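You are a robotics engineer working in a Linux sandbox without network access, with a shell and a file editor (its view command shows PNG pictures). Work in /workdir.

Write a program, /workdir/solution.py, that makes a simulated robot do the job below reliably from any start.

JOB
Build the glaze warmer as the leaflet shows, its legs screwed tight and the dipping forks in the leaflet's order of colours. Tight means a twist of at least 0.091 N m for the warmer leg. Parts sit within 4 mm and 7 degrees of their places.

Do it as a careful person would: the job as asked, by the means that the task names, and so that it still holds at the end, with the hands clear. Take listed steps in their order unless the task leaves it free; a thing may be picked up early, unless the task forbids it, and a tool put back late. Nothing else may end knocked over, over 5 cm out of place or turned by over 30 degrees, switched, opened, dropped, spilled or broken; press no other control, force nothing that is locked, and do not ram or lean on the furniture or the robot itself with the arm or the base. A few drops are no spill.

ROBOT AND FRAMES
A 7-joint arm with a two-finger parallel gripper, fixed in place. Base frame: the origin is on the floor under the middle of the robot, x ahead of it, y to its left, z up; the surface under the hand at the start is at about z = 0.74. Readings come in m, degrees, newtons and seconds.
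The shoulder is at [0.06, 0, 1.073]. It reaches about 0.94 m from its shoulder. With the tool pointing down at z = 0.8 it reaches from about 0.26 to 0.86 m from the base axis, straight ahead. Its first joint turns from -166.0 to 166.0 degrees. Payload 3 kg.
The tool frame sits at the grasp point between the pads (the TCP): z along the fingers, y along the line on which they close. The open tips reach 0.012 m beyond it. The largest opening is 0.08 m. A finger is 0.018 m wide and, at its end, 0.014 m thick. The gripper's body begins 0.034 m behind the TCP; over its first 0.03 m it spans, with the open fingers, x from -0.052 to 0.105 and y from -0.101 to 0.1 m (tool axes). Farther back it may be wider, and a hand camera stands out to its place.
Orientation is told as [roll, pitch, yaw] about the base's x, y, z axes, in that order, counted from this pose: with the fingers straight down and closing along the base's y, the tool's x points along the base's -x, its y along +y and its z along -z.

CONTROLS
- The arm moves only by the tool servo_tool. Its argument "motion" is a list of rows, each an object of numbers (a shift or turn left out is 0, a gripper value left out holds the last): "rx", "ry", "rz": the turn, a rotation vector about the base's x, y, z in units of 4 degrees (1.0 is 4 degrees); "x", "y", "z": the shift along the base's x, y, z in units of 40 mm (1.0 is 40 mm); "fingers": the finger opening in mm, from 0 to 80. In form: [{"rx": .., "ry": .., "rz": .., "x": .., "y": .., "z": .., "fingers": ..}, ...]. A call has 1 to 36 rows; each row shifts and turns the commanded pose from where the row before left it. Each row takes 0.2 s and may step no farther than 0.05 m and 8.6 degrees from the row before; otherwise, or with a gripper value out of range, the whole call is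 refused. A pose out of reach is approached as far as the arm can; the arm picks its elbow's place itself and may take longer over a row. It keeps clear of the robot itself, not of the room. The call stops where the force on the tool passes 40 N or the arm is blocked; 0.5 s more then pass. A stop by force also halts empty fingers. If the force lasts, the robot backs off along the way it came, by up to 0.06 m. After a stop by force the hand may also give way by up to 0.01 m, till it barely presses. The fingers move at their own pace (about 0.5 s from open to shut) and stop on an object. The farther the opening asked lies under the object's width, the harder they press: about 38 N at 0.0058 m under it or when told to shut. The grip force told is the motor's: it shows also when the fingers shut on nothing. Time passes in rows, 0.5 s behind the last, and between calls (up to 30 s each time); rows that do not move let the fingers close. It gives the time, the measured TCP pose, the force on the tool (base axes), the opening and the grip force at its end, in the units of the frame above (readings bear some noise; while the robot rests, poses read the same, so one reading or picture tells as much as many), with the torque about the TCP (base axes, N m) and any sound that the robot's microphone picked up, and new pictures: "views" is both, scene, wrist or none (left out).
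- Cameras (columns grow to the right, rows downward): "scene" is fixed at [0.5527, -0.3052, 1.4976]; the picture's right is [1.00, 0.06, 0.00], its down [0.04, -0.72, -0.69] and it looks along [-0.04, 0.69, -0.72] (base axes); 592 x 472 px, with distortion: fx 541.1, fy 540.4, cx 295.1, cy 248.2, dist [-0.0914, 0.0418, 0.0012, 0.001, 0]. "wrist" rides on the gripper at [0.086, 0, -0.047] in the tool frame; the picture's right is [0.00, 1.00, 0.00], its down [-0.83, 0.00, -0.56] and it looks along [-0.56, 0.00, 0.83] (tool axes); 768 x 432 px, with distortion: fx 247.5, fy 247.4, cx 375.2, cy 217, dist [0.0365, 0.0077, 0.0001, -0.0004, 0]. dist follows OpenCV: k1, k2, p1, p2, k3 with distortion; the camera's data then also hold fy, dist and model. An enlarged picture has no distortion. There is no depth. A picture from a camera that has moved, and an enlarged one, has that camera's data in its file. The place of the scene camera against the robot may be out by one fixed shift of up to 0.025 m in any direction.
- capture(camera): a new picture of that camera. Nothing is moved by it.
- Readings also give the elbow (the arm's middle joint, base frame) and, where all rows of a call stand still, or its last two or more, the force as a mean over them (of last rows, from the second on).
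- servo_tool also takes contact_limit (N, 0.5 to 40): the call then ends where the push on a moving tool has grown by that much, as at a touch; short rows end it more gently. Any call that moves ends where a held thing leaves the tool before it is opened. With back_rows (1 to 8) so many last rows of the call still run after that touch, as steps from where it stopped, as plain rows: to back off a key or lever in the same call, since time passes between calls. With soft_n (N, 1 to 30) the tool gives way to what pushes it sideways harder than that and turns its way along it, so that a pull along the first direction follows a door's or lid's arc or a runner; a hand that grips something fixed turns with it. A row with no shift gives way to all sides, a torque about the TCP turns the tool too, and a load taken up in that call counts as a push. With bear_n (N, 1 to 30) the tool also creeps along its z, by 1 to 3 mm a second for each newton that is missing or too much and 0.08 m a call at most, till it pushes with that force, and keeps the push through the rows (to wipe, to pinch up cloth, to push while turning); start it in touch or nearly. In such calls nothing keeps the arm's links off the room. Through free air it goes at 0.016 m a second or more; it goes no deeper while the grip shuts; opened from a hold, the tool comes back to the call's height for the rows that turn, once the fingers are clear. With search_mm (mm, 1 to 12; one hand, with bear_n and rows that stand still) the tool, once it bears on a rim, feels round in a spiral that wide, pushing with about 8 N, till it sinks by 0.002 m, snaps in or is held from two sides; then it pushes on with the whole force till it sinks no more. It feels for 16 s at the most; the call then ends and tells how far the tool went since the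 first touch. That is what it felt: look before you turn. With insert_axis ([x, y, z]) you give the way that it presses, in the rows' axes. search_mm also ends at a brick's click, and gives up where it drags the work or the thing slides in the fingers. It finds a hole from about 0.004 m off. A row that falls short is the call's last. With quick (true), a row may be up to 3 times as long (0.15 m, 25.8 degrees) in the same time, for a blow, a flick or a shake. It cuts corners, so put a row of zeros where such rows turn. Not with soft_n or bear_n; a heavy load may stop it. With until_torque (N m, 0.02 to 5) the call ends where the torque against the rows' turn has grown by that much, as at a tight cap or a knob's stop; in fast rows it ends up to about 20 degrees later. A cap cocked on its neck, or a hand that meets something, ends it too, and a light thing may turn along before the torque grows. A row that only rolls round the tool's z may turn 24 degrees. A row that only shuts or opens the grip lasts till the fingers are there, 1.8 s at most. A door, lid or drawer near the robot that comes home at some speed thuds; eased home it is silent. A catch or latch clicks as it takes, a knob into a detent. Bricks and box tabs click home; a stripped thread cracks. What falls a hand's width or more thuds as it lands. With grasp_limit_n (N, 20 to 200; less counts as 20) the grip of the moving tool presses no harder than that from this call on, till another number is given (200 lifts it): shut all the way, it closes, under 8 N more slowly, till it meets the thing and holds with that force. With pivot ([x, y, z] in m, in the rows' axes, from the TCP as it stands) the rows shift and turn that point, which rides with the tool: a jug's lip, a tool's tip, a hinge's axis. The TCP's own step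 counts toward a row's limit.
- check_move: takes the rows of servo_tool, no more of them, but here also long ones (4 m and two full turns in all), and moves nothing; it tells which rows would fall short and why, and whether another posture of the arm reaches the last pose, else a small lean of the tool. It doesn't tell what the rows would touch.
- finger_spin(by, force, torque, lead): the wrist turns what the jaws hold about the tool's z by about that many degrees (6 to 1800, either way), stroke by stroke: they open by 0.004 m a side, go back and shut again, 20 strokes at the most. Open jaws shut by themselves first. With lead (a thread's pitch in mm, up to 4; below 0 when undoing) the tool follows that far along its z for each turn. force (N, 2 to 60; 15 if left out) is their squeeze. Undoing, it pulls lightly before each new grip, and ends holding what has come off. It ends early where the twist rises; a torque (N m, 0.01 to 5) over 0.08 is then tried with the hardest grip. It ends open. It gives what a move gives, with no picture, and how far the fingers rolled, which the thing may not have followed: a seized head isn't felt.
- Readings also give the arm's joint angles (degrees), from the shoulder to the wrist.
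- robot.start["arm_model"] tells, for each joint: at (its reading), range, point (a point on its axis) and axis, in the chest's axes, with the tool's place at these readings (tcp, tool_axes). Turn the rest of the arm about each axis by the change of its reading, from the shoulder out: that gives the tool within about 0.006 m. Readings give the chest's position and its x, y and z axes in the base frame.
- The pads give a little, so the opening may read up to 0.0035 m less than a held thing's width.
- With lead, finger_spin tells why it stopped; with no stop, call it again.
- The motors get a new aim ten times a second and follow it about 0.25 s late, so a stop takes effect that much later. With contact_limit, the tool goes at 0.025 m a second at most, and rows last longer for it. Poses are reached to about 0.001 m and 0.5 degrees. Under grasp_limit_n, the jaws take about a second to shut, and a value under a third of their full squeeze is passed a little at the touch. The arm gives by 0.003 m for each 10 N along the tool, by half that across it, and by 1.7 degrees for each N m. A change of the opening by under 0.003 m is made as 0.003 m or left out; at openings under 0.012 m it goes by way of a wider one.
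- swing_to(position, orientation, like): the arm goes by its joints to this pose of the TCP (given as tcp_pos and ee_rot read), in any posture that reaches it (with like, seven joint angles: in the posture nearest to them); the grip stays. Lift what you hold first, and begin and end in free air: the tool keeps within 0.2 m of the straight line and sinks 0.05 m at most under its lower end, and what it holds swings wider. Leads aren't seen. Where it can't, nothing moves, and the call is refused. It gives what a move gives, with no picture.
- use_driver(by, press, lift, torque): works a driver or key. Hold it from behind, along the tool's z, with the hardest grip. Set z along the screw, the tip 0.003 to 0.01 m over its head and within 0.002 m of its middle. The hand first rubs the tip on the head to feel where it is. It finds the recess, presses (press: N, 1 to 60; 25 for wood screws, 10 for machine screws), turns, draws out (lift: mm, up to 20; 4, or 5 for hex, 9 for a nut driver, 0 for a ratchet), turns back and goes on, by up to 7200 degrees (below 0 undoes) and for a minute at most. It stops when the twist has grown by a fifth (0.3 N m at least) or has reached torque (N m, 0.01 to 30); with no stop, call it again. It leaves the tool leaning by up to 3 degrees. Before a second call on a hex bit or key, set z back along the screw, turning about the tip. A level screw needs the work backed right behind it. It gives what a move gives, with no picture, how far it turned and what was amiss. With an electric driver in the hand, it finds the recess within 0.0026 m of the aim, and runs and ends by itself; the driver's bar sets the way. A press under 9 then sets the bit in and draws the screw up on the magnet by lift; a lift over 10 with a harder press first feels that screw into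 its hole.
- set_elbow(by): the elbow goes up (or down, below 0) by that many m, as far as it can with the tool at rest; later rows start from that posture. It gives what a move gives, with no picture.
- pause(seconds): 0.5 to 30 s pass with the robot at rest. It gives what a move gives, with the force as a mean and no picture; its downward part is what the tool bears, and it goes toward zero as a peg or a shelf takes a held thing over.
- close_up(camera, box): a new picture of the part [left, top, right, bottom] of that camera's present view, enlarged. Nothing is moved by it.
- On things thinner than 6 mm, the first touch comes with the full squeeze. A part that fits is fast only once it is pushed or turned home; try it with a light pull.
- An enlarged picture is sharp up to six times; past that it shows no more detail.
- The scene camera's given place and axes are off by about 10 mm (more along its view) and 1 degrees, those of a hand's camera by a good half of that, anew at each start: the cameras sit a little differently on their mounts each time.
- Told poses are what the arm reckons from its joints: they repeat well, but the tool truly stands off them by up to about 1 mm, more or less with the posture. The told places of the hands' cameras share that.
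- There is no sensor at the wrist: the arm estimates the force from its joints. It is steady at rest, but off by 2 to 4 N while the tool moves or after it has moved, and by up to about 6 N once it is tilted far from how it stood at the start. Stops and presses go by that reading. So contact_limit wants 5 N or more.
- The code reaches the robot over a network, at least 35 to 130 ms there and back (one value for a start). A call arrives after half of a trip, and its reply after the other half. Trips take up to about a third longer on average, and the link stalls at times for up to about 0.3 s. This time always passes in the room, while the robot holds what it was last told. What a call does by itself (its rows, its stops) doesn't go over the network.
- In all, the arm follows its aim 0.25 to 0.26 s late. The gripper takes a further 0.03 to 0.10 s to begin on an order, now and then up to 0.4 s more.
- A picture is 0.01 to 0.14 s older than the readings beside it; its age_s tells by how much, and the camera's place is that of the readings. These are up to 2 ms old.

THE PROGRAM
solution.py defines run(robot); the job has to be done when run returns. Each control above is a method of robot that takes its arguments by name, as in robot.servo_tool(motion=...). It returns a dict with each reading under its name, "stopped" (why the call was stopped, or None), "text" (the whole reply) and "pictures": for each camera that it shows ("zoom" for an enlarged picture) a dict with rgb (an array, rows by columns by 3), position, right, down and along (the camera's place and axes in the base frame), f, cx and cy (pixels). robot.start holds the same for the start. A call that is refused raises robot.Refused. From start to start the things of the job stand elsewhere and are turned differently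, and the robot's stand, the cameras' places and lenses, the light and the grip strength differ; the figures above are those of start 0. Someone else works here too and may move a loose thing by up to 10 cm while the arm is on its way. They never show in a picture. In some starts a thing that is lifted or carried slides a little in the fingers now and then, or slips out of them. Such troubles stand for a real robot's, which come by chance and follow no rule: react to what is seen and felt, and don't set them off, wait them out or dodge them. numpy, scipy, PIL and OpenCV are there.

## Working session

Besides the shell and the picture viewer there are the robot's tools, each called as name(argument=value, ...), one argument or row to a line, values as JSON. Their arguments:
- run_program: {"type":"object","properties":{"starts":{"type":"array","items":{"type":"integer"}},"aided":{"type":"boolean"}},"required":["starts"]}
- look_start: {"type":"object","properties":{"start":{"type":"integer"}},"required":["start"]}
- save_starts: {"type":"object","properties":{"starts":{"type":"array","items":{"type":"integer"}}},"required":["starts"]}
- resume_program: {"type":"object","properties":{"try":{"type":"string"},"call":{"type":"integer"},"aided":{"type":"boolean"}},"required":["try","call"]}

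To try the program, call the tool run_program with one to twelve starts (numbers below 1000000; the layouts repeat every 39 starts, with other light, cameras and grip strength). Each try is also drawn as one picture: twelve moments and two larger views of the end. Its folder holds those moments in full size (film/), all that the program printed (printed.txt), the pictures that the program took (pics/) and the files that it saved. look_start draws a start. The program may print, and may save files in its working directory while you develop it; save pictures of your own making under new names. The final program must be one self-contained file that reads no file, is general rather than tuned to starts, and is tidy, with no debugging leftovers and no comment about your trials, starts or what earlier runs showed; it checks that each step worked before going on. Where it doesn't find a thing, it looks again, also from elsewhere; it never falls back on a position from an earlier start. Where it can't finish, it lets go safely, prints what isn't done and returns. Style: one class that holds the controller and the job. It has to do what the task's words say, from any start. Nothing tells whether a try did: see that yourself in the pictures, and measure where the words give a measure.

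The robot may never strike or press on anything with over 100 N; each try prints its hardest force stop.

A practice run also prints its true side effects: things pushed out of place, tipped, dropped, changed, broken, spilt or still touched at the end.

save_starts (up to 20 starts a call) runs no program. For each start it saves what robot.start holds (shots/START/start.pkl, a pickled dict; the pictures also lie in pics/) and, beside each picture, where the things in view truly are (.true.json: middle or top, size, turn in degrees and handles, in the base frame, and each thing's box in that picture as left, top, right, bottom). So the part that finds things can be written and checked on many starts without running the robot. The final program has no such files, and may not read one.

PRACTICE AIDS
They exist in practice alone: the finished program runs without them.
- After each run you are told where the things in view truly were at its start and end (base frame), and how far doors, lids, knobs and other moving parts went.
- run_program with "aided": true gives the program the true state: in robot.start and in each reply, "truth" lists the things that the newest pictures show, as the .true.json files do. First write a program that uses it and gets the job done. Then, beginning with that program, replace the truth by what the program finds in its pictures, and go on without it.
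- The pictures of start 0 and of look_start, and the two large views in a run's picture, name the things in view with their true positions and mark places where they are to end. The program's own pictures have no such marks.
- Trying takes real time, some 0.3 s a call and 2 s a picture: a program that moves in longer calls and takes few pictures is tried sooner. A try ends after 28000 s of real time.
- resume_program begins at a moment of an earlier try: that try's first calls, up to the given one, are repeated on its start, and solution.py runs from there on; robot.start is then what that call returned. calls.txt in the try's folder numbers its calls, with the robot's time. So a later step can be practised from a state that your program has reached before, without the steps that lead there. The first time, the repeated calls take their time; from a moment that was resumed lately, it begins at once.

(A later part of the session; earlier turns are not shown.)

View /workdir/dev/t.png

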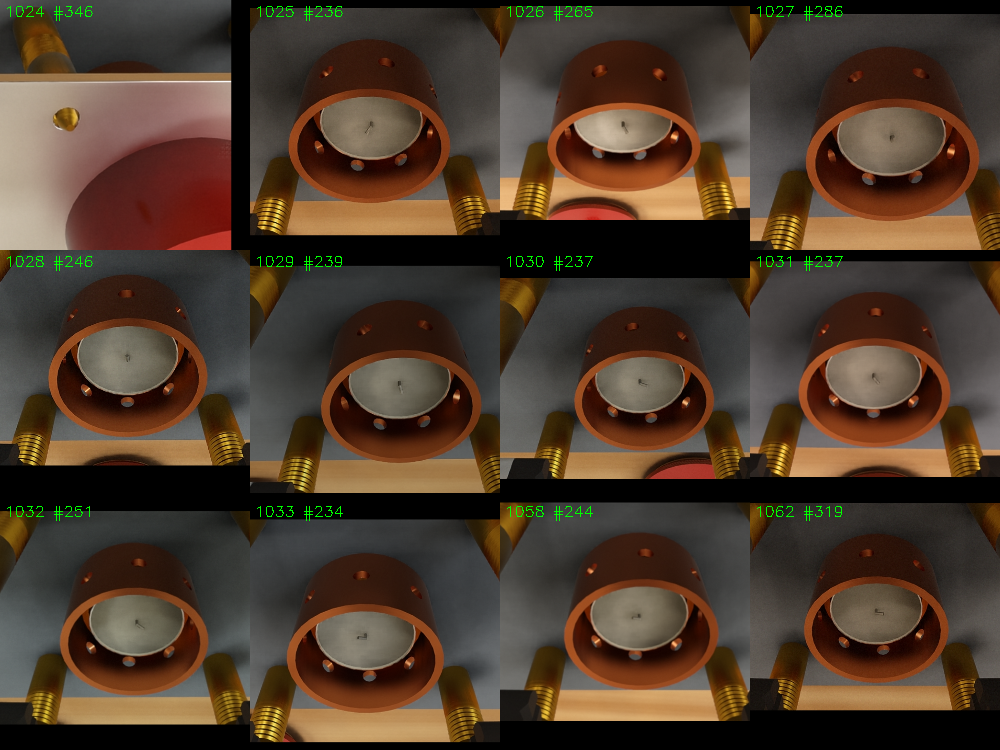

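```bash
cd /workdir; python - <<'E'
import glob,cv2,numpy as np
fs=[f for f in sorted(glob.glob('runs/041_start1024/pics/*zoom*.png')) if 195<=int(f.split('/')[-1][:3])<=250][-12:]
T=[cv2.putText(cv2.resize(cv2.imread(f),(300,169)),f.split('/')[-1][:3],(4,16),0,0.5,(0,255,0),1) for f in fs]
while len(T)%4: T.append(0*T[0])
cv2.imwrite('dev/t.png',np.vstack([np.hstack(T[i:i+4]) for i in range(0,len(T),4)]))
E
```

```text
(no output)
```

View /workdir/dev/t.png

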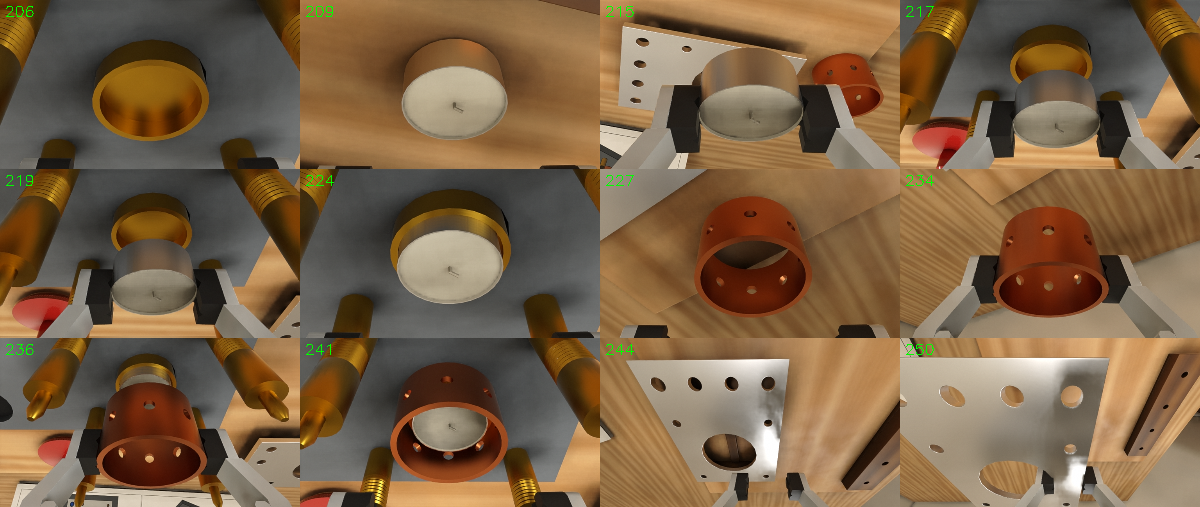

